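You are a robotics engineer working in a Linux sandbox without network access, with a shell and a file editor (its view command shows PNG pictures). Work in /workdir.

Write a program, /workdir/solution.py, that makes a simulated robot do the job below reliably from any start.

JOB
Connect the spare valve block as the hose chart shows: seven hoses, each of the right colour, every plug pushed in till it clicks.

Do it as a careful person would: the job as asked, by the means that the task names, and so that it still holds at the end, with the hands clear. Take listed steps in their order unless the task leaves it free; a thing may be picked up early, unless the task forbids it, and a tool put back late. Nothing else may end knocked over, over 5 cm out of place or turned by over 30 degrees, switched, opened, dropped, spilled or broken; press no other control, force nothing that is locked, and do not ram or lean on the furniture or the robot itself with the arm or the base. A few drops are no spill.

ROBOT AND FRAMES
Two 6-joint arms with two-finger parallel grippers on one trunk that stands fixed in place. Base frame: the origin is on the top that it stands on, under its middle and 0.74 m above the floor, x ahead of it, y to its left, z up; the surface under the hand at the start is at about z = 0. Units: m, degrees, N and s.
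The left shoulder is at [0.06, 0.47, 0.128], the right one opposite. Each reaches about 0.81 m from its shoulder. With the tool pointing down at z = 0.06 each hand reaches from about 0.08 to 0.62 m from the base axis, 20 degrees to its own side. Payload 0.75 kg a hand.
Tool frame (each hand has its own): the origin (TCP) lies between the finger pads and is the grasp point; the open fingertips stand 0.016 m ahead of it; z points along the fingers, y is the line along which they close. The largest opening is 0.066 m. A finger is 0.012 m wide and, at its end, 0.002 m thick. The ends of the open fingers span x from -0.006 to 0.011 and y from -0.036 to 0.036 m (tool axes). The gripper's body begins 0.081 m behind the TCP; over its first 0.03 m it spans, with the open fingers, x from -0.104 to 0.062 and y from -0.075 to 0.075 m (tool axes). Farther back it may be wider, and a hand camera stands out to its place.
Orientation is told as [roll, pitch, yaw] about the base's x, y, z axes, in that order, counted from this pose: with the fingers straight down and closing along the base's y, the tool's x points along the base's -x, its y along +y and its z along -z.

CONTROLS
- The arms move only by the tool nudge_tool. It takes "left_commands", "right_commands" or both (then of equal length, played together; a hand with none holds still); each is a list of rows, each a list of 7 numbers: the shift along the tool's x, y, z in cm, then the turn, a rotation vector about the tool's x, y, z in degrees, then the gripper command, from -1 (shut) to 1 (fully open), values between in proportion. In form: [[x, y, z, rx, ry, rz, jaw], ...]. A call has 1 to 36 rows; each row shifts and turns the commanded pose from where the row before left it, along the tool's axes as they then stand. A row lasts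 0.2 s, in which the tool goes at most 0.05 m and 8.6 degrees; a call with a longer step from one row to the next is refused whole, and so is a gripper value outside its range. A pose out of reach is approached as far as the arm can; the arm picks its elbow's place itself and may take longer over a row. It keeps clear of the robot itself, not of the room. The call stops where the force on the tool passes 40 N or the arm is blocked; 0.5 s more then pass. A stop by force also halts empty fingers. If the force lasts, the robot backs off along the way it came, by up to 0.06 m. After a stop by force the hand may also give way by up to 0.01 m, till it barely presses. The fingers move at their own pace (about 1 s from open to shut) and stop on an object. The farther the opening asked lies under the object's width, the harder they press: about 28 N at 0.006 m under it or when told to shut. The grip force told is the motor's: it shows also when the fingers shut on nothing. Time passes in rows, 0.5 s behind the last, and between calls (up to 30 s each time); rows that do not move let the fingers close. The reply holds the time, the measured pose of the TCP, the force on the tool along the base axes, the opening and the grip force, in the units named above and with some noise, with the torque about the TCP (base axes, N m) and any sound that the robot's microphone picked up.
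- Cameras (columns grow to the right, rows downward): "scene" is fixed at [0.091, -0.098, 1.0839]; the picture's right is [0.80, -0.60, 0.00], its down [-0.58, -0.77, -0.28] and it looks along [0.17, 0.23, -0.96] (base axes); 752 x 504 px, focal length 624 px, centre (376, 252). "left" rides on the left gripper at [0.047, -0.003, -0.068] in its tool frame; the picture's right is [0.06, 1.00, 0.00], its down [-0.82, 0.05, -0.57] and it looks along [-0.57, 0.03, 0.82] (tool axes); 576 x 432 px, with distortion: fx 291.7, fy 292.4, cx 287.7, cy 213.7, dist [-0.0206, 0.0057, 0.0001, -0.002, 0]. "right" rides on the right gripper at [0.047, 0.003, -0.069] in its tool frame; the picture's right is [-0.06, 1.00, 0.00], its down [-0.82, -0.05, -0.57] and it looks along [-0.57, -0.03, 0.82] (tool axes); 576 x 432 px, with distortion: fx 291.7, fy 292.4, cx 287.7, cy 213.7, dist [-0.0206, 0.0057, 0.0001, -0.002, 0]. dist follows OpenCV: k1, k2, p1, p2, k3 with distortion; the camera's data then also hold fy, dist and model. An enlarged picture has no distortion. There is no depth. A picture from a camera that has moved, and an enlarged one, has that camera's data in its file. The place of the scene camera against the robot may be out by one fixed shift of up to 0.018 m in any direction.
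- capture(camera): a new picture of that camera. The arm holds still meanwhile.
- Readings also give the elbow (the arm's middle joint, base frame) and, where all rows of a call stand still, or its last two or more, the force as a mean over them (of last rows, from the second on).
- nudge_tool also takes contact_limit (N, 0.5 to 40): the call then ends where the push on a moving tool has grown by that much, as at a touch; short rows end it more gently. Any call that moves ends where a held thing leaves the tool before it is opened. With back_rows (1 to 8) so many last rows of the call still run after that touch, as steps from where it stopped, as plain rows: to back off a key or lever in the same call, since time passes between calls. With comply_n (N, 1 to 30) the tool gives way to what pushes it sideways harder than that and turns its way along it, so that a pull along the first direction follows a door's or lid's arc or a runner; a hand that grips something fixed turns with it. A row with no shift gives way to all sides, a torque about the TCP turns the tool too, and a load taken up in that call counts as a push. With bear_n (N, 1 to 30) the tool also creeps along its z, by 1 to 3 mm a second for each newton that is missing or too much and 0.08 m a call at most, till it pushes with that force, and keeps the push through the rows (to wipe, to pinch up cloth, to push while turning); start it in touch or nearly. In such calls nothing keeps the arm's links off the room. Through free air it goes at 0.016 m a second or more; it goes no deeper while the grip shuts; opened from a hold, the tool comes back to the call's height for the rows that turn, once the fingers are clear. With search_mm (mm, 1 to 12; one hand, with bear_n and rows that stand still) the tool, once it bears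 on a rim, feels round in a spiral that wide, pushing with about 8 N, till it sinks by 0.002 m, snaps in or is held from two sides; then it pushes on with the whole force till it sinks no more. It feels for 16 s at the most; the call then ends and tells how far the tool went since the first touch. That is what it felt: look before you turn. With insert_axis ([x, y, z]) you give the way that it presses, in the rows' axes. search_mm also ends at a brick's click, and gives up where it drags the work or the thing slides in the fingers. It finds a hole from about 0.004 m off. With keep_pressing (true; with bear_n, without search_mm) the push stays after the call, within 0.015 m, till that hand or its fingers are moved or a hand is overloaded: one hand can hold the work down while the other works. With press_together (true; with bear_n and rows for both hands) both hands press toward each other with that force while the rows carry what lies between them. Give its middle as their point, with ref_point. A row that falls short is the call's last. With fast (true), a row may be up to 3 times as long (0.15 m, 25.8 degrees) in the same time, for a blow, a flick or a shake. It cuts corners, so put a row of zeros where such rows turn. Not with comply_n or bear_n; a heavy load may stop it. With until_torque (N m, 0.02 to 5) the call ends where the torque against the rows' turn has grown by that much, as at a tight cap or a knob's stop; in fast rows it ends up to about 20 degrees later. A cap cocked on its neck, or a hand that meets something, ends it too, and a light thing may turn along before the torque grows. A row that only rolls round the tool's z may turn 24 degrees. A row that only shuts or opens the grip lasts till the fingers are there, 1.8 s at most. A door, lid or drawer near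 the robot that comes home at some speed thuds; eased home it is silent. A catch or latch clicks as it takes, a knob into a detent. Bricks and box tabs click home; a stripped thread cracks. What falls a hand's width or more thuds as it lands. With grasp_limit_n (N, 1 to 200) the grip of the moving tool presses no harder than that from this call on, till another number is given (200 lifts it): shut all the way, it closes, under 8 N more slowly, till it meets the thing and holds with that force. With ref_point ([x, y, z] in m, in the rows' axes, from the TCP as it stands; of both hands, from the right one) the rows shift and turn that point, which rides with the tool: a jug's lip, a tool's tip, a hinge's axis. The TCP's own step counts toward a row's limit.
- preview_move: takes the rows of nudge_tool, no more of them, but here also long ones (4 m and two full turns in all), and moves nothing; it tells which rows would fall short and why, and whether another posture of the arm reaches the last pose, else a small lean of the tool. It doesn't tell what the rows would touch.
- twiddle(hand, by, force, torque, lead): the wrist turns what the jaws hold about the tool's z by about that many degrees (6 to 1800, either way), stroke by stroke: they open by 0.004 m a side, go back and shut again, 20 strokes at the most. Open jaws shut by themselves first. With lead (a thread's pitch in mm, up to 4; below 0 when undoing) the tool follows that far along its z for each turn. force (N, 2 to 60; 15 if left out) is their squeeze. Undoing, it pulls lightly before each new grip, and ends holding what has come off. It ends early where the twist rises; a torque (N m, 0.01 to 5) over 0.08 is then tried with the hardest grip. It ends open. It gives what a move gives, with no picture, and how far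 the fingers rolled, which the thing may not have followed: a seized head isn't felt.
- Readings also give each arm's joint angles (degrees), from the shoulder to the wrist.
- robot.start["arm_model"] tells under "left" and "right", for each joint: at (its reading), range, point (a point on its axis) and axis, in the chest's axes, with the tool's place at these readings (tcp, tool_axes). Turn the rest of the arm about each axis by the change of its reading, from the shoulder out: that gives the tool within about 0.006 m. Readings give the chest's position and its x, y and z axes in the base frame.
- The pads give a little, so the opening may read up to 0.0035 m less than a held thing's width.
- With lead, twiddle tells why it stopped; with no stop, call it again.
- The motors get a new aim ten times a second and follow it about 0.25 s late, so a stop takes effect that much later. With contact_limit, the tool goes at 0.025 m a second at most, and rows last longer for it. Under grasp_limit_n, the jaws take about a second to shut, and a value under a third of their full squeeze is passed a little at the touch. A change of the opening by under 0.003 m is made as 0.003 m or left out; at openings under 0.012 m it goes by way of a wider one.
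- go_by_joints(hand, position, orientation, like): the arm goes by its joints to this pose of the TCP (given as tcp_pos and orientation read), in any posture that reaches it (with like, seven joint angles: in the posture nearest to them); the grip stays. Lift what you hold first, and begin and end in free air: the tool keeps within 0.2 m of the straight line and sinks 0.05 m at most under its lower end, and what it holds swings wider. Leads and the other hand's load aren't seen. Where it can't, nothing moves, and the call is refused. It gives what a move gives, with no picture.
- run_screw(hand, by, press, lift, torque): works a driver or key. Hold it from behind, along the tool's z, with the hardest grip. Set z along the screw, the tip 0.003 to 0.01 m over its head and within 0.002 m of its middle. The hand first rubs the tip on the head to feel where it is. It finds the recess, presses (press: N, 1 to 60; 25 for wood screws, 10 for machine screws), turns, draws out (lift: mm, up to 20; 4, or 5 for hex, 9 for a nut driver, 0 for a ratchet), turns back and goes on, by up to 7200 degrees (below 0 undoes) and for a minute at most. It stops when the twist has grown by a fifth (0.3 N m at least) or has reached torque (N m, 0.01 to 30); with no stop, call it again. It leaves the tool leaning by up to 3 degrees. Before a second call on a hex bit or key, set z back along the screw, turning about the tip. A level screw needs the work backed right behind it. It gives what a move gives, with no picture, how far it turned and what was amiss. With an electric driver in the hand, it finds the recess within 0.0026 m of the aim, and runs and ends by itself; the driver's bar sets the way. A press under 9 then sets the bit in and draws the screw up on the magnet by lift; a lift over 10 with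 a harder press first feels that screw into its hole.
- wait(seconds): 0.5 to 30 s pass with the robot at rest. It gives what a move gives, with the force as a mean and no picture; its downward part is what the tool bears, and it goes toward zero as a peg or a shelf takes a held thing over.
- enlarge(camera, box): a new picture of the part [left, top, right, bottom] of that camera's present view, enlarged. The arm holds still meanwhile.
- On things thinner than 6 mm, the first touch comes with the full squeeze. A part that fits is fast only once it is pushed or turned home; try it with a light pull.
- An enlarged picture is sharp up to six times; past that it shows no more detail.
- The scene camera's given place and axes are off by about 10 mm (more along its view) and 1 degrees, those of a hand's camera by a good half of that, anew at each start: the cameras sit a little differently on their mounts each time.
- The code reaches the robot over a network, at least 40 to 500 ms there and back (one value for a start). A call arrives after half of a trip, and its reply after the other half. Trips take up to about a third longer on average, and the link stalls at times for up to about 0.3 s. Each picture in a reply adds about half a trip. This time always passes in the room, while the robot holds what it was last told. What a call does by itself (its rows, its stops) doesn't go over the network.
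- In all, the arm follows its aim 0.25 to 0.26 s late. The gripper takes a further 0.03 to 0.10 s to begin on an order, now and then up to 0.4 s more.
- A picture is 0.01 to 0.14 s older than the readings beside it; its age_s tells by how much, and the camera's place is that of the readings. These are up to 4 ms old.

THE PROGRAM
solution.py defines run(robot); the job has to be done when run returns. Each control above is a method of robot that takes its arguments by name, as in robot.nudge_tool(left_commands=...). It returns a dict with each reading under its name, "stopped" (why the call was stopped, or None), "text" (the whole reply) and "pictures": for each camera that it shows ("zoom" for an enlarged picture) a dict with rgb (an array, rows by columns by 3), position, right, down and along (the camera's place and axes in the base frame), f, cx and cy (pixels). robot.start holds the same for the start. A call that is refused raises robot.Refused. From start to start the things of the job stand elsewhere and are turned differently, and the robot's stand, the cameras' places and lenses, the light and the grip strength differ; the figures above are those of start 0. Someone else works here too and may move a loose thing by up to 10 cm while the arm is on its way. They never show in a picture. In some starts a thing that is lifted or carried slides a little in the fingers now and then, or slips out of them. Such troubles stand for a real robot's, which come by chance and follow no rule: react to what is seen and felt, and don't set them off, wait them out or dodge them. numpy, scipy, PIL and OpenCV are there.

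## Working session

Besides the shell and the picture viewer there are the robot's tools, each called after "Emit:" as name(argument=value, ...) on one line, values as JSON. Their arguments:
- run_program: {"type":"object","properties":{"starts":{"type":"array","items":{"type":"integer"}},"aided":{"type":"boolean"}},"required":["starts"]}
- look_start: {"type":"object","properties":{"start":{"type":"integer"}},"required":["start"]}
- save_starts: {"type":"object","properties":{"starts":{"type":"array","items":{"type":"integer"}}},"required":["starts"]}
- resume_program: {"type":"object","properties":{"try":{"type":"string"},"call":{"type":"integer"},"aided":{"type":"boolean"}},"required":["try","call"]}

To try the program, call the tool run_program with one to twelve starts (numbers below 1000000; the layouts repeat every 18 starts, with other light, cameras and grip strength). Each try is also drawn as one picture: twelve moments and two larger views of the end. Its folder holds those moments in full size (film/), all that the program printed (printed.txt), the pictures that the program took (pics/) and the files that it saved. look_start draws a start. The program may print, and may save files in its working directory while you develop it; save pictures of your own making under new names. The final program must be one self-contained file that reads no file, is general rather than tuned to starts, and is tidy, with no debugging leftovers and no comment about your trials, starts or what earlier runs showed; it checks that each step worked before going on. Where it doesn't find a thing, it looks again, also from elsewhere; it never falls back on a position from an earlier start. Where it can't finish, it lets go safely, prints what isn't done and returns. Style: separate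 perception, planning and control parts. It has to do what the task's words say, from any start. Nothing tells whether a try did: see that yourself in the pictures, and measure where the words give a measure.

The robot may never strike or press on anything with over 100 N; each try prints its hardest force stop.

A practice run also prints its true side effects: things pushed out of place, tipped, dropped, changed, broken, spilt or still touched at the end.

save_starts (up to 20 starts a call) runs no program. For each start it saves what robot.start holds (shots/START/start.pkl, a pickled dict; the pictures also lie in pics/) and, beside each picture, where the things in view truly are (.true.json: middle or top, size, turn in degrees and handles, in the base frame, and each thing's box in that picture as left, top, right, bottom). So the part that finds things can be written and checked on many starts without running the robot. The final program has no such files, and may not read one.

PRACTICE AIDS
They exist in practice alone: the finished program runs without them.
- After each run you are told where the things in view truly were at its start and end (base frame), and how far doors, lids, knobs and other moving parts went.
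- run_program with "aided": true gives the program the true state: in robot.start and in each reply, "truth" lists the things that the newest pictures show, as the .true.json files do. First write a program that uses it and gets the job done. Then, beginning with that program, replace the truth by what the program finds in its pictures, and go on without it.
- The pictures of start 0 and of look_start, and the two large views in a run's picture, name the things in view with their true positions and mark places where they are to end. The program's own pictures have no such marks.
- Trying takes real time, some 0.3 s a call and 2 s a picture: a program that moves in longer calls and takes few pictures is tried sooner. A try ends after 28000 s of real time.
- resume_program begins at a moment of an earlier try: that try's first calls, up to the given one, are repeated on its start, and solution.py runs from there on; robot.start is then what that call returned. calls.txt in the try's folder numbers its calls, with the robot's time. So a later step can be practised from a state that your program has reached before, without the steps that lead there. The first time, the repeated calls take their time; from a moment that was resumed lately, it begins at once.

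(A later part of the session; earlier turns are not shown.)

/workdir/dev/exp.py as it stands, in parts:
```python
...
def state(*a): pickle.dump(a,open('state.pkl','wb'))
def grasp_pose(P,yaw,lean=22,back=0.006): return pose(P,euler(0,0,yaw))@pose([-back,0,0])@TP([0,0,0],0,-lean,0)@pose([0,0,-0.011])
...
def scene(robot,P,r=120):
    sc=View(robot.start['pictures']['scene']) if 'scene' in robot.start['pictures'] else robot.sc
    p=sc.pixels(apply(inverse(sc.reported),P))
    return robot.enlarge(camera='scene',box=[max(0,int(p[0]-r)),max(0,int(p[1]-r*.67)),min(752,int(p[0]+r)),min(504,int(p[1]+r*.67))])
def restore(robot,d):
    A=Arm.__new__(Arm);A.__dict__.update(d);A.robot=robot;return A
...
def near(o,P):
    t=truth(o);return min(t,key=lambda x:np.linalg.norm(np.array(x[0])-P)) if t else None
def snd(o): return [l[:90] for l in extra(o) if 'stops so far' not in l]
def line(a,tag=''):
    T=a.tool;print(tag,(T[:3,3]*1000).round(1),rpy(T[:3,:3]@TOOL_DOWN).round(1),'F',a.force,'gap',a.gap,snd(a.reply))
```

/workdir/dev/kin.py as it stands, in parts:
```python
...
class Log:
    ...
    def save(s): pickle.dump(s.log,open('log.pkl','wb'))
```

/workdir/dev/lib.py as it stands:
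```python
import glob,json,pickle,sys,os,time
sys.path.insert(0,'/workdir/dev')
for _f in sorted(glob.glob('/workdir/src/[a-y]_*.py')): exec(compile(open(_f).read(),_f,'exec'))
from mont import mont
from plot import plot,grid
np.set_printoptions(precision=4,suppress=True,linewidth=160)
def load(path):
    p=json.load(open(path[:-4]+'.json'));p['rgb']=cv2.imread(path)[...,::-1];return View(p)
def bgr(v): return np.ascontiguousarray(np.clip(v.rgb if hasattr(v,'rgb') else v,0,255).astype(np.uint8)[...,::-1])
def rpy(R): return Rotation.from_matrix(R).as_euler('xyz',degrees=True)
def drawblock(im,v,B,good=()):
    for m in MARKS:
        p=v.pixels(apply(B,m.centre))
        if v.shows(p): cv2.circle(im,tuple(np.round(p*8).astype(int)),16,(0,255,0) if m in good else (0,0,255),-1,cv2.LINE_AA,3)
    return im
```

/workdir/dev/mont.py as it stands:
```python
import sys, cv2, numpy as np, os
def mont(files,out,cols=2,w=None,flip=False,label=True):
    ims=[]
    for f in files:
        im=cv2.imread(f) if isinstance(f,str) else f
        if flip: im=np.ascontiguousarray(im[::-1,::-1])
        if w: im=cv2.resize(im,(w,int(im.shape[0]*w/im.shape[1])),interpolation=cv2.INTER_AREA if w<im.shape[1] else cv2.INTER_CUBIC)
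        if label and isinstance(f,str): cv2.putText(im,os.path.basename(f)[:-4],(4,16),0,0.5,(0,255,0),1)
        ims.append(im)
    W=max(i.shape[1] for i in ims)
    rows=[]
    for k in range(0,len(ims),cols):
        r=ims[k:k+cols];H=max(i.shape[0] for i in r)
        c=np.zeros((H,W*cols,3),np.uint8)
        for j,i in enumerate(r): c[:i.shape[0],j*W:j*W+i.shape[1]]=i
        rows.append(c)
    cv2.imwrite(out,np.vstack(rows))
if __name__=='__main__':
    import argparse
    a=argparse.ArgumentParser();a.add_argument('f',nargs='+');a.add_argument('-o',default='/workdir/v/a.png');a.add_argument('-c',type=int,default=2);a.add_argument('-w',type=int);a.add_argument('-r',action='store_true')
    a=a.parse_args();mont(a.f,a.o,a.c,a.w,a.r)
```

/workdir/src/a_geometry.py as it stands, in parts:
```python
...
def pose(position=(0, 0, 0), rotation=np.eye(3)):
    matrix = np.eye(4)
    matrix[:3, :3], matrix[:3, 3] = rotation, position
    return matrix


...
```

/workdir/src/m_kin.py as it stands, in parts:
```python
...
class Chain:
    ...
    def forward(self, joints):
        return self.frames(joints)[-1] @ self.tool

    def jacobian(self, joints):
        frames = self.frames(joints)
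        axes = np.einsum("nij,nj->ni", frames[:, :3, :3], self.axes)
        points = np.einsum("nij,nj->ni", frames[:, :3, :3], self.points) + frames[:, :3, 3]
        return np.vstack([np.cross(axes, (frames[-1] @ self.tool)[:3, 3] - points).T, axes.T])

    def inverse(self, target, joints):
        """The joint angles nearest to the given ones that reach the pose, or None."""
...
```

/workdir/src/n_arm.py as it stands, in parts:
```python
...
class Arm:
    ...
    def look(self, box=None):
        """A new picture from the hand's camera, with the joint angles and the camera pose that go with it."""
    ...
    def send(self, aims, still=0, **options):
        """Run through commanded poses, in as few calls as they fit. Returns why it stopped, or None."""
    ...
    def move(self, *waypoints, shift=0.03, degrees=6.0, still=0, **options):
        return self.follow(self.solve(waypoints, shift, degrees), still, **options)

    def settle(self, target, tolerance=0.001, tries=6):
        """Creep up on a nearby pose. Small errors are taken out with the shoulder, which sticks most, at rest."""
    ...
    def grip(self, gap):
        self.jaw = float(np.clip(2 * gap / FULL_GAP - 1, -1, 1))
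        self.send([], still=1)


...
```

Emit:
resume_program(try="009_start14", call=35, aided=true)

```text
start 14: the program ran to its end; ended at 71 s after 34 calls; force stops 0; side effects: air pluga is still touched; picture: runs/012_start14/film.png
truly, at the start (base frame, m): blue air hose middle [0.524, 0.232, 0.004]; hose plug middle [0.383, 0.227, 0.007], turned -88.0 degrees; hose plug middle [0.665, 0.236, 0.007], turned -88.0 degrees; blue air hose middle [0.394, 0.265, 0.004]; hose plug middle [0.253, 0.266, 0.007], turned -90.0 degrees; hose plug middle [0.535, 0.265, 0.007], turned -90.0 degrees; blue air hose middle [0.356, 0.207, 0.004]; hose plug middle [0.215, 0.211, 0.007], turned -92.0 degrees; hose plug middle [0.497, 0.203, 0.007], turned -92.0 degrees; blue air hose middle [0.316, 0.142, 0.004]; hose plug middle [0.175, 0.135, 0.007], turned -87.0 degrees; hose plug middle [0.457, 0.149, 0.007], turned -87.0 degrees; black air hose middle [0.382, -0.176, 0.004]; hose plug middle [0.242, -0.167, 0.007], turned -94.0 degrees; hose plug middle [0.523, -0.186, 0.007], turned -94.0 degrees; black air hose middle [0.391, -0.245, 0.004]
truly, at the end (base frame, m): blue air hose middle [0.524, 0.232, 0.004]; hose plug middle [0.383, 0.227, 0.007], turned -88.0 degrees; blue air hose middle [0.394, 0.265, 0.004]; hose plug middle [0.253, 0.266, 0.007], turned -90.0 degrees; blue air hose middle [0.356, 0.208, 0.004]; hose plug middle [0.215, 0.212, 0.007], turned -92.0 degrees; blue air hose middle [0.255, 0.083, 0.019]; hose plug middle [0.395, 0.087, 0.035], turned 90.0 degrees; hose plug middle [0.115, 0.074, 0.007], turned 94.0 degrees; black air hose middle [0.382, -0.176, 0.004]; hose plug middle [0.242, -0.167, 0.007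], turned -94.0 degrees; hose plug middle [0.523, -0.186, 0.007], turned -94.0 degrees; black air hose middle [0.391, -0.245, 0.004]; hose plug middle [0.25, -0.246, 0.007], turned -90.0 degrees; hose plug middle [0.532, -0.245, 0.007], turned -90.0 degrees; red air hose middle [0.426, -0.277, 0.004]
p 0.0144 []
3 [372.   88.5  44.3] [ -1.  -22.    0.7] F [-12.3  13.8   0. ] gap 0.0144 []
0 [372.7  88.6  44.3] [ -1.  -21.8   0.6] F [-15.5  16.1  -0.8] gap 0.0144 []
     ([0.39, 0.087, 0.034], 90.0, 89) [-0.5   0.4  -0.6  -0.67 -0.34 -0.07] [ 6.5 -5.6  2.3]
1 [373.1  88.6  44.3] [ -1.  -21.8   0.7] F [-14.   10.6  -0.5] gap 0.0144 []
     ([0.39, 0.087, 0.034], 90.0, 89) [-0.8   0.33 -0.63 -0.96 -0.43 -0.1 ] [ 9.4 -4.2  3.3]
2 [375.4  88.9  44.6] [ -1.1 -21.9   0.7] F [-15.   11.   -2.6] gap 0.0144 []
     ([0.392, 0.087, 0.034], 90.0, 89) [-0.89  0.18 -0.48 -1.22 -0.45  0.12] [10.4 -2.9  4.2]
3 [375.9  88.9  44.7] [ -1.1 -22.    0.8] F [-13.4   4.5   0.8] gap 0.0144 []
     ([0.393, 0.087, 0.034], 90.0, 89) [-1.21  0.12 -0.55 -1.4  -0.48  0.  ] [13.2 -1.4  5.2]
4 [376.2  89.1  44.8] [ -1.  -22.    0.5] F [-17.   10.   -1.5] gap 0.0144 []
     ([0.393, 0.087, 0.034], 90.0, 89) [-1.49  0.1  -0.65 -1.7  -0.51  0.32] [16.1 -0.1  6.2]
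5 [376.7  89.   44.9] [ -1.2 -22.1   0.9] F [-15.3   2.3   1.7] gap 0.0144 []
     ([0.394, 0.087, 0.034], 90.0, 89) [-1.8   0.07 -0.75 -1.88 -0.45 -0.09] [18.9  1.6  7.3]
6 [377.2  89.   44.6] [ -1.1 -22.1   0.7] F [-22.   11.4  -3.1] gap 0.0144 []
     ([0.394, 0.087, 0.034], 90.0, 89) [-2.08 -0.03 -0.79 -2.17 -0.46  0.13] [21.5  3.2  8.7]
7 [377.6  89.2  45.2] [ -1.  -22.1   0.7] F [-22.4   7.8  -0.2] gap 0.0144 []
     ([0.394, 0.087, 0.035], 90.0, 88) [-2.39 -0.04 -0.81 -2.4  -0.64  0.14] [24.4  4.6  9.2]
8 [377.8  89.2  45.3] [ -1.1 -22.1   0.8] F [-27.1  10.2  -2.6] gap 0.0144 []
     ([0.394, 0.087, 0.035], 90.0, 88) [-2.7  -0.07 -0.9  -2.71 -0.66  0.11] [27.4  6.3 10.3]
9 [378.6  88.9  45.4] [ -1.1 -22.3   0.7] F [-26.6   7.3  -1. ] gap 0.0144 []
     ([0.394, 0.087, 0.035], 90.0, 88) [-3.01 -0.18 -0.89 -2.82 -0.67  0.12] [29.8  8.2 11.3]
10 [379.4  89.3  45.6] [ -1.1 -22.3   0.8] F [-28.7   9.5  -2.2] gap 0.0144 []
     ([0.394, 0.087, 0.035], 90.0, 88) [-3.22 -0.19 -0.99 -3.12 -0.67  0.14] [32.1  9.4 12.3]
11 [381.4  89.4  46.3] [ -1.2 -22.6   0.9] F [-25.5   1.7  -0.6] gap 0.0144 []
     ([0.394, 0.087, 0.035], 90.0, 88) [-3.43 -0.24 -0.98 -3.13 -0.59  0.03] [33.4 11.1 12.7]
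12 [382.6  89.5  46.5] [ -1.3 -22.7   0.7] F [-31.1   6.7  -3.5] gap 0.0144 []
     ([0.394, 0.087, 0.035], 90.0, 88) [-3.64 -0.28 -1.06 -3.33 -0.45  0.31] [35.3 12.8 13.7]
13 [383.6  89.4  46.8] [ -1.4 -22.9   0.8] F [-29.8   2.8  -2.7] gap 0.0144 []
     ([0.395, 0.087, 0.035], 90.0, 87) [-3.9  -0.33 -1.12 -3.48 -0.36  0.21] [37.4 14.6 14.6]
```

```bash
cd /workdir; cat > solution.py <<'EOF'
import sys;sys.path.insert(0,'/workdir/dev')
from exp import *
def run(robot):
    robot=Log(robot)
    try: main(robot)
    finally: robot.save()
K=np.array([200,250,300,100,250,10.])
def main(robot):
    d,B,robot.sc=pickle.load(open('/workdir/runs/009_start14/state.pkl','rb'));L=restore(robot,d)
    H=B@pose(PORTS['1'])@grasp_pose([-0.02,0.0015,0],0)
    L.settle(pose([-0.006,0,0.001])@H,0.001,8);line(L)
    P=[0.39,0.088,0.03]
    for i in range(4):
        L.send([pose([0.002,0,0])@L.aim],still=1)
    qc=L.chain.inverse(L.aim,L.joints);J=L.chain.jacobian(L.joints)
    L.send([L.chain.forward(qc+J[:3].T@np.array([f,0,0])/K) for f in range(3,22,3)],still=2);line(L,'pushed');print('    ',near(scene(robot,P,40),P))
    L.send([L.chain.forward(L.joints)],still=2);line(L,'relaxed')
    L.grip(0.022);line(L,'open');print('    ',near(scene(robot,P,40),P))
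    T=pose([-0.021,0,0])@L.tool
    L.move(T,shift=0.005);L.settle(T,0.001,4);line(L,'back');print('    ',near(scene(robot,P,40),P))
    L.grip(0.0085);line(L,'closed');print('    ',near(scene(robot,P,40),P));L.look([208,110,368,270])
    L.move(pose([0.005,0,0])@T,shift=0.002);line(L,'fwd');print('    ',near(scene(robot,P,40),P))
    qc=L.chain.inverse(L.aim,L.joints)
    for i in range(16):
        J=L.chain.jacobian(L.joints)
        qc=qc+J[:3].T@np.array([3,0,0])/K
        L.send([L.chain.forward(qc)],still=1);line(L,i);print('    ',near(scene(robot,P,40),P))
        if L.reply['stopped'] or snd(L.reply): break
    L.look([208,110,368,270])
EOF
```

```text
(no output)
```

Emit:
resume_program(try="009_start14", call=35, aided=true)

```text
start 14: the program ran to its end; ended at 85 s after 52 calls; force stops 1, the hardest at 40 N; side effects: air pluga is still touched; air blue hose is still touched; picture: runs/013_start14/film.png
truly, at the start (base frame, m): blue air hose middle [0.524, 0.232, 0.004]; hose plug middle [0.383, 0.227, 0.007], turned -88.0 degrees; hose plug middle [0.665, 0.236, 0.007], turned -88.0 degrees; blue air hose middle [0.394, 0.265, 0.004]; hose plug middle [0.253, 0.266, 0.007], turned -90.0 degrees; hose plug middle [0.535, 0.265, 0.007], turned -90.0 degrees; blue air hose middle [0.356, 0.207, 0.004]; hose plug middle [0.215, 0.211, 0.007], turned -92.0 degrees; hose plug middle [0.497, 0.203, 0.007], turned -92.0 degrees; blue air hose middle [0.316, 0.142, 0.004]; hose plug middle [0.175, 0.135, 0.007], turned -87.0 degrees; hose plug middle [0.457, 0.149, 0.007], turned -87.0 degrees; black air hose middle [0.382, -0.176, 0.004]; hose plug middle [0.242, -0.167, 0.007], turned -94.0 degrees; hose plug middle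 [0.523, -0.186, 0.007], turned -94.0 degrees; black air hose middle [0.391, -0.245, 0.004]
truly, at the end (base frame, m): blue air hose middle [0.524, 0.232, 0.004]; hose plug middle [0.383, 0.227, 0.007], turned -88.0 degrees; blue air hose middle [0.394, 0.265, 0.004]; hose plug middle [0.253, 0.266, 0.007], turned -90.0 degrees; blue air hose middle [0.356, 0.208, 0.004]; hose plug middle [0.215, 0.212, 0.007], turned -92.0 degrees; blue air hose middle [0.255, 0.081, 0.021]; hose plug middle [0.395, 0.087, 0.035], turned 91.0 degrees; hose plug middle [0.115, 0.074, 0.007], turned 93.0 degrees; black air hose middle [0.382, -0.176, 0.004]; hose plug middle [0.242, -0.167, 0.007], turned -94.0 degrees; hose plug middle [0.523, -0.186, 0.007], turned -94.0 degrees; black air hose middle [0.391, -0.245, 0.004]; hose plug middle [0.25, -0.246, 0.007], turned -90.0 degrees; hose plug middle [0.532, -0.245, 0.007], turned -90.0 degrees; red air hose middle [0.426, -0.277, 0.004]
ed [376.6  88.9  44.7] [ -1.2 -22.    1. ] F [-22.2  11.3  -2.6] gap 0.0144 []
     ([0.394, 0.087, 0.034], 90.0, 89)
relaxed [376.7  88.5  44.6] [ -1.2 -22.    1. ] F [-2.   1.3 -0.3] gap 0.0144 []
open [376.8  88.6  44.7] [ -1.2 -22.    0.9] F [-1.5  1.6 -0.1] gap 0.0214 []
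     ([0.394, 0.087, 0.034], 90.0, 89)
back [355.3  90.7  42.7] [ -0.5 -21.4   1.1] F [ 4.7 -9.3 -1.1] gap 0.0214 []
     ([0.394, 0.087, 0.034], 90.0, 89)
closed [355.2  91.   42.7] [ -0.5 -21.4   1. ] F [ 1.  -2.1 -3.7] gap 0.009 []
     ([0.394, 0.087, 0.034], 89.0, 89)
fwd [361.4  88.5  47.4] [ -1.3 -22.    1. ] F [-2.9  3.8 -4. ] gap 0.009 []
     ([0.394, 0.087, 0.034], 89.0, 89)
0 [361.8  87.7  47.9] [ -1.6 -22.2   1.1] F [-2.8 -2.3 -3.8] gap 0.009 []
     ([0.394, 0.087, 0.034], 89.0, 89)
1 [361.9  87.4  48.3] [ -1.6 -22.2   1. ] F [-9.7  5.5 -6.6] gap 0.009 []
     ([0.394, 0.087, 0.034], 90.0, 89)
2 [362.   87.2  48.5] [ -1.7 -22.2   1.3] F [-7.1 -2.7 -4.7] gap 0.009 []
     ([0.394, 0.087, 0.035], 90.0, 89)
3 [362.1  87.   48.8] [ -1.8 -22.2   1.3] F [-12.1   2.5  -4.8] gap 0.0093 []
     ([0.394, 0.087, 0.035], 90.0, 88)
4 [362.2  86.5  49.2] [ -2.  -22.2   1.4] F [-9.  -7.5 -0.4] gap 0.0093 []
     ([0.394, 0.087, 0.035], 91.0, 88)
5 [362.1  86.5  49.4] [ -2.2 -22.1   1.8] F [-16.3   3.   -6. ] gap 0.0093 []
     ([0.394, 0.087, 0.035], 91.0, 88)
6 [362.2  86.7  49.6] [ -2.2 -22.1   1.9] F [-15.3  -4.6  -2.3] gap 0.0093 []
     ([0.394, 0.087, 0.035], 91.0, 88)
7 [362.4  86.7  49.9] [ -2.2 -22.2   1.8] F [-18.3  -2.4  -3.7] gap 0.0093 []
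     ([0.394, 0.087, 0.035], 91.0, 87)
8 [362.6  86.7  50. ] [ -2.4 -22.1   2.2] F [-21.3  -1.6  -2.3] gap 0.0093 []
     ([0.394, 0.087, 0.035], 91.0, 87)
9 [362.8  86.7  50.3] [ -2.4 -22.2   2.1] F [-24.7   2.5  -4.3] gap 0.0093 []
     ([0.394, 0.087, 0.035], 91.0, 87)
10 [363.1  86.9  50.4] [ -2.3 -22.1   2. ] F [-31.4   8.   -5.3] gap 0.0093 []
     ([0.394, 0.087, 0.035], 91.0, 87)
11 [363.3  86.8  50.7] [ -2.4 -22.1   2.2] F [-30.8   4.2  -5.3] gap 0.0093 []
     ([0.394, 0.087, 0.035], 90.0, 87)
12 [363.4  86.8  51.3] [ -2.4 -22.1   2.3] F [-31.1   1.2  -3.2] gap 0.0096 []
     ([0.394, 0.087, 0.035], 90.0, 87)
13 [363.5  86.6  51.6] [ -2.4 -22.2   2.2] F [-33.5   0.6  -4.5] gap 0.0096 []
     ([0.394, 0.087, 0.035], 91.0, 86)
14 [363.   86.3  51.6] [ -2.4 -21.9   2.4] F [-0.1 -3.  -0.3] gap 0.0093 ['stopped in row 2 (left hand): the force on the tool passed its limit at 40 N (the readings']
     ([0.395, 0.087, 0.035], 91.0, 86)
```

```bash
cd /workdir; python3 - <<'EOF'
import pickle
ks=set()
for r in ('010','011','012','013'):
    for n,k,o in pickle.load(open(f'runs/{r}_start14/log.pkl','rb')): ks|=set(o)
print(ks)
EOF
cd runs/013_start14/pics; ls *.png | wc -l; python3 /workdir/dev/mont.py $(ls *zoom.png | sed -n '3p;4p;6p;7p') $(ls *zoom.png | tail -2) -c 3 -w 600
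```

```text
{'left_ft_torque', 'left_finger_gap', '9.40 times; it has an f, cx and cy of its own', 'truth', 'text', 'chest axes', 'right_tcp_pos', 'right_ft_torque', 'the left tool went since the first touch', 'left_mean force', 'stops so far', '2.71 times; it has an f, cx and cy of its own', 'right_force', 'left_grip_force', 'stopped', 'pictures', 'right_finger_gap', 'stopped in row 2 (left hand)', 'right_orientation', 'right_grip_force', 'left_elbow', 'left_tcp_pos', 'arm_model', 'right_elbow', 'left_force', 'time_s', "left joints allow a turn about the tool's z of", 'chest position', 'stopped in row 3 (left hand)', '9.33 times; it has an f, cx and cy of its own', 'right_mean force', 'left_joint angles', 'left_orientation', 'right_joint angles'}
23
```

View /workdir/v/a.png

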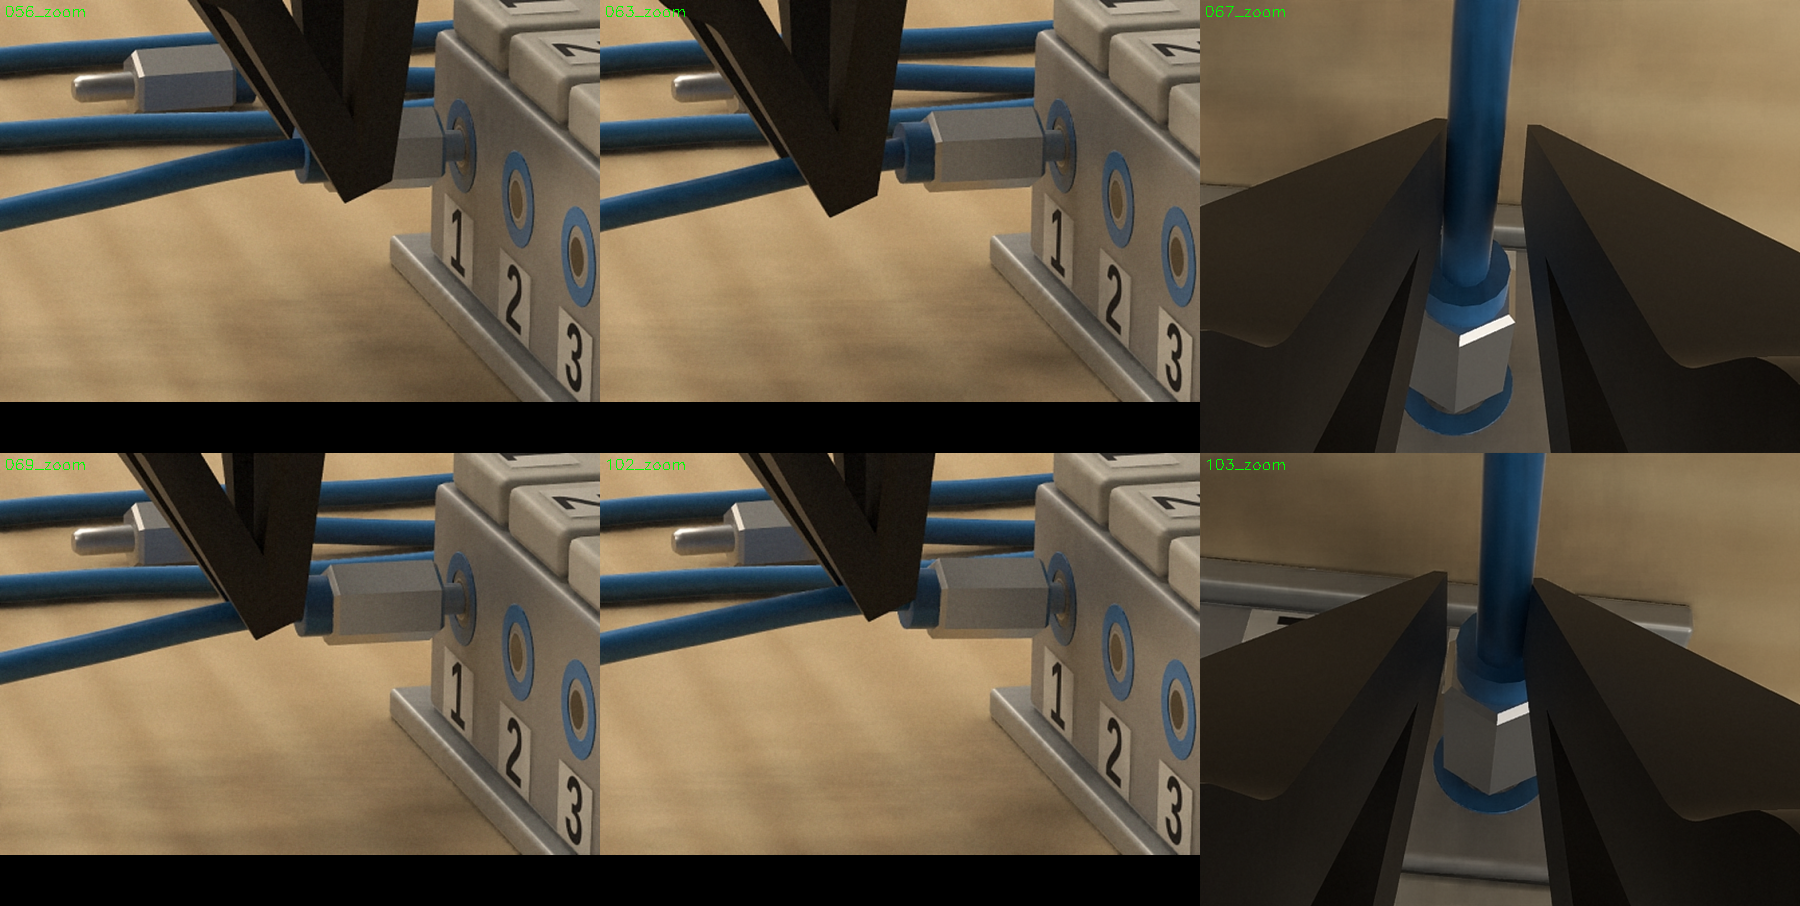

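```bash
cd /workdir; ls; cat src/a_geometry.py src/b_view.py src/c_block.py
```

```text
dev
pics
runs
shots
solution.py
src
start0
v
import itertools

import cv2
import numpy as np
from scipy import ndimage
from scipy.optimize import least_squares
from scipy.spatial.transform import Rotation

# ----------------------------------------------------------------------------
# Geometry
# ----------------------------------------------------------------------------

TOOL_DOWN = np.diag([-1.0, 1.0, -1.0])
UP = np.array([0.0, 0.0, 1.0])


def unit(v):
    return np.asarray(v, float) / np.linalg.norm(v)


def turn(vector):
    return Rotation.from_rotvec(vector).as_matrix()


def turn_vector(matrix):
    return Rotation.from_matrix(matrix).as_rotvec()


def euler(roll, pitch, yaw):
    return Rotation.from_euler("xyz", [roll, pitch, yaw], degrees=True).as_matrix()


def pose(position=(0, 0, 0), rotation=np.eye(3)):
    matrix = np.eye(4)
    matrix[:3, :3], matrix[:3, 3] = rotation, position
    return matrix


def small_pose(six):
    return pose(six[:3], turn(six[3:]))


def inverse(matrix):
    return pose(-matrix[:3, :3].T @ matrix[:3, 3], matrix[:3, :3].T)


def apply(matrix, points):
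    return np.asarray(points, float) @ matrix[:3, :3].T + matrix[:3, 3]


def difference(to, of):
    """Shift and turn, in the outer frame, that take one pose to another."""
    return np.r_[to[:3, 3] - of[:3, 3], turn_vector(to[:3, :3] @ of[:3, :3].T)]


def wrap(degrees):
    return (degrees + 180.0) % 360.0 - 180.0


def heading(vector):
    return np.degrees(np.arctan2(vector[1], vector[0]))


def direction(degrees):
    return np.array([np.cos(np.radians(degrees)), np.sin(np.radians(degrees)), 0.0])


# ----------------------------------------------------------------------------
# Perception: pictures
# ----------------------------------------------------------------------------

class View:
    """One picture with its lens model and the camera pose that the robot reports."""

    def __init__(self, picture):
        self.rgb = np.asarray(picture["rgb"], np.float32)
        axes = np.array([picture["right"], picture["down"], picture["along"]]).T
        self.reported = pose(picture["position"], Rotation.from_matrix(axes).as_matrix())
        self.focal = np.array([picture["f"], picture.get("fy", picture["f"])])
        self.centre = np.array([picture["cx"], picture["cy"]]) - 0.5
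        self.dist = np.asarray(picture.get("dist", np.zeros(5)), float)
        self.size = np.array(self.rgb.shape[1::-1])

    def _distort(self, x, y):
        k1, k2, p1, p2, _ = self.dist
        r2 = np.minimum(x * x + y * y, 4.0)
        gain = 1 + k1 * r2 + k2 * r2 * r2
        return np.stack([x * gain + 2 * p1 * x * y + p2 * (r2 + 2 * x * x),
                         y * gain + p1 * (r2 + 2 * y * y) + 2 * p2 * x * y], -1)

    def pixels(self, points):
        """Pixels of points given in the camera's frame."""
        depth = np.maximum(points[..., 2], 1e-4)
        return self._distort(points[..., 0] / depth, points[..., 1] / depth) * self.focal + self.centre

    def rays(self, pixels):
        """Directions (of depth one) in the camera's frame through these pixels."""
        seen = (np.asarray(pixels, float) - self.centre) / self.focal
        ideal = seen.copy()
        for _ in range(4):
            ideal += seen - self._distort(ideal[..., 0], ideal[..., 1])
        return np.concatenate([ideal, np.ones(ideal.shape[:-1] + (1,))], -1)

    def shows(self, pixels, margin=0):
        return np.all((pixels >= margin) & (pixels <= self.size - 1 - margin), -1)

    def sample(self, points, image=None):
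        """The picture's values at a grid of camera-frame points, and where they are valid."""
        pixels = self.pixels(points).astype(np.float32)
        image = self.rgb if image is None else image
        return cv2.remap(image, pixels, None, cv2.INTER_LINEAR, borderMode=cv2.BORDER_REPLICATE), self.shows(pixels)


def log_colour(rgb):
    return np.log(rgb + np.float32(14.0))


def blueness(rgb):
    logs = log_colour(rgb)
    return logs[..., 2] - logs[..., 0]


def yellowness(rgb):
    logs = log_colour(rgb)
    return (logs[..., 0] + logs[..., 1]) / 2 - logs[..., 2]


def redness(rgb):
    logs = log_colour(rgb)
    return logs[..., 0] - logs[..., 1]


def lightness(rgb):
    return log_colour(rgb).mean(-1)


def plane_grid(centre, across, along, half_width, half_height, step):
    """Points of a rectangle in space, as rows by columns by 3."""
    columns = np.arange(-round(half_width / step), round(half_width / step) + 1) * step
    rows = np.arange(-round(half_height / step), round(half_height / step) + 1) * step
    return centre + columns[None, :, None] * across + rows[:, None, None] * along


def peak(score):
    """Sub-pixel (column, row) and height of a score map's maximum; None if it lies on the border."""
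    row, column = np.unravel_index(np.argmax(score), score.shape)
    if not (0 < row < score.shape[0] - 1 and 0 < column < score.shape[1] - 1):
        return None

    def vertex(a, b, c):
        return 0.5 * (a - c) / min(a - 2 * b + c, -1e-9)
    return (np.array([column + vertex(*score[row, column - 1:column + 2]),
                      row + vertex(*score[row - 1:row + 2, column])]), float(score[row, column]))


# ----------------------------------------------------------------------------
# Perception: the valve block
# Its frame: origin in the mouth of port 4, x into the ports, y to the left, z up.
# ----------------------------------------------------------------------------

PITCH = 0.034
LOWER_ROW_HEIGHT = 0.032
UPPER_ROW = np.array([0.0555, 0.0, 0.0655])
NUMBERS, LETTERS = "1234567", "ABCDEFG"
PORTS = {name: np.array([0.0, (3 - i) * PITCH, 0.0]) + UPPER_ROW * (row is LETTERS)
         for row in (NUMBERS, LETTERS) for i, name in enumerate(row)}
MARK_STEP = 0.0005


class Mark:
    """A flat feature of the block that can be matched in a picture."""

    def __init__(self, kind, port, offset, on_top=False):
        self.kind, self.port = kind, port
        self.centre = PORTS[port] + offset
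        self.across = np.array([0.0, 1.0, 0.0])
        self.along = np.array([1.0, 0.0, 0.0]) if on_top else UP
        self.normal = UP if on_top else np.array([-1.0, 0.0, 0.0])
        self.channel = {"ring": blueness, "yellow": yellowness, "white": lightness, "button": redness}[kind]
        self.half = {"ring": (0.011, 0.011), "button": (0.006, 0.006)}.get(kind, (0.012, 0.0095))
        x, y, _ = np.moveaxis(plane_grid(0, *np.eye(3)[:2], *self.half, MARK_STEP), -1, 0)
        radius = np.hypot(x, y)
        inside = {"ring": np.minimum(0.009 - radius, radius - 0.0055),
                  "button": 0.003 - radius}.get(kind, np.minimum(0.009 - abs(x), 0.0072 - abs(y)))
        self.template = np.clip(0.5 + inside / 0.001, 0, 1).astype(np.float32)

    def match(self, view, block, reach):
        """Pixel and quality of this mark near where the block's pose (in the camera) puts it."""
        centre = apply(block, self.centre)
        if -unit(centre) @ block[:3, :3] @ self.normal < 0.25 or not view.shows(view.pixels(centre), 4):
            return None
        grid = plane_grid(self.centre, self.across, self.along, self.half[0] + reach, self.half[1] + reach, MARK_STEP)
        patch = self.channel(view.sample(apply(block, grid))[0])
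        if self.kind in ("yellow", "white"):
            patch = cv2.morphologyEx(patch, cv2.MORPH_CLOSE, np.ones((9, 9), np.uint8))
        found = peak(cv2.matchTemplate(patch, self.template, cv2.TM_CCOEFF_NORMED))
        if found is None or found[1] < 0.8:
            return None
        shift = found[0] * MARK_STEP - reach
        return view.pixels(apply(block, self.centre + shift[0] * self.across + shift[1] * self.along)), found[1]


MARKS = ([Mark("ring", port, 0.0) for port in PORTS]
         + [Mark("yellow", port, [0, 0, 0.0192]) for port in LETTERS]
         + [Mark("yellow", port, [0.0118, 0, 0.030], on_top=True) for port in LETTERS]
         + [Mark("white", port, [0, 0, -0.0192]) for port in NUMBERS]
         + [Mark("button", port, [0.0383, 0, 0.0285], on_top=True) for port in NUMBERS])


def fit_block(view, guess, points, pixels, spread, noise=0.5):
    """Robust pose of the block in the camera from matched points, held loosely to the guess."""
    points, pixels = np.array(points), np.array(pixels)
    pivot = pose(points.mean(0))

    def moved(six):
        return guess @ pivot @ small_pose(six) @ inverse(pivot)

    def misfit(six):
        return np.r_[((view.pixels(apply(moved(six), points)) - pixels) / noise).ravel(), six / spread]
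    six = np.zeros(6)
    for scale in (20.0, 2.0):
        six = least_squares(misfit, six, loss="cauchy", f_scale=scale, x_scale=spread, max_nfev=25).x
    block = moved(six)
    return block, np.linalg.norm(view.pixels(apply(block, points)) - pixels, axis=1)


def track_block(view, guess, reach=0.013):
    """Refine the block's pose in the camera. Returns it with the marks that agree, or None."""
    block, spread = guess, np.array([0.01] * 3 + [0.04] * 3)
    for reach in (reach, 0.004):
        found = [(mark, mark.match(view, block, reach)) for mark in MARKS]
        found = [(mark, hit[0]) for mark, hit in found if hit]
        if len(found) < 4:
            return None
        block, errors = fit_block(view, block, [m.centre for m, _ in found], [p for _, p in found], spread)
    good = [mark for (mark, _), error in zip(found, errors) if error < 1.5]
    return (block, good) if len(good) >= 4 else None


def ring_centres(view):
    """Pixels of the closed blue rings in a picture."""
    blue = cv2.GaussianBlur(blueness(view.rgb), (0, 0), 0.7)
    centres = []
    for level in np.median(blue) + np.arange(0.2, 1.3, 0.15):
        contours, tree = cv2.findContours((blue > level).astype(np.uint8), cv2.RETR_CCOMP, cv2.CHAIN_APPROX_NONE)
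        for contour, links in zip(contours, tree[0] if contours else []):
            area = cv2.contourArea(contour)
            if links[2] < 0 or not 60 < area < 6000 or not 0.15 < cv2.contourArea(contours[links[2]]) / area < 0.7:
                continue
            centre, axes, _ = cv2.fitEllipse(contour)
            if abs(area / (np.pi / 4 * axes[0] * axes[1]) - 1) < 0.06 and all(
                    np.linalg.norm(c - centre) > 4 for c in centres):
                centres.append(np.array(centre))
    return np.array(centres).reshape(-1, 2)


def find_block(view):
    """The block's pose in the camera with no guess; it counts only if both of its ends are seen."""
    rings = ring_centres(view)
    if len(rings) < 7:
        return None
    rays = view.rays(rings) @ view.reported[:3, :3].T
    eye, model = view.reported[:3, 3], np.array(list(PORTS.values()))
    gaps = np.linalg.norm(rings[:, None] - rings, axis=2) + np.eye(len(rings)) * 1e6
    spread, best = np.array([0.03] * 3 + [0.15] * 3), (0, None)
    for a in np.argsort(np.linalg.norm(rings - rings.mean(0), axis=1))[:5]:
        pair = sorted([a, int(np.argmin(gaps[a]))], key=lambda i: -rays[i, 1] / np.linalg.norm(rays[i]))
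        level = rays[pair] / np.linalg.norm(rays[pair].mean(0))
        left, right = eye + level * PITCH / np.linalg.norm(level[0] - level[1])
        for port in NUMBERS[:-1] + LETTERS[:-1]:
            block, matched = inverse(view.reported) @ pose(left - PORTS[port]), []
            for gate in (0.4, 0.4, 0.25, 0.1):
                distance = np.linalg.norm(view.pixels(apply(block, model))[:, None] - rings, axis=2)
                matched = np.flatnonzero(distance.min(1) < gate * gaps[a].min())
                if len(matched) < 3:
                    break
                block, _ = fit_block(view, block, model[matched], rings[distance.argmin(1)[matched]], spread, 2.0)
            if len(matched) > best[0] and {0, 6} <= set(matched % 7):
                best = (len(matched), block)
    tracked = track_block(view, best[1]) if best[0] >= 7 else None
    return tracked if tracked and len(tracked[1]) >= 16 else None
```

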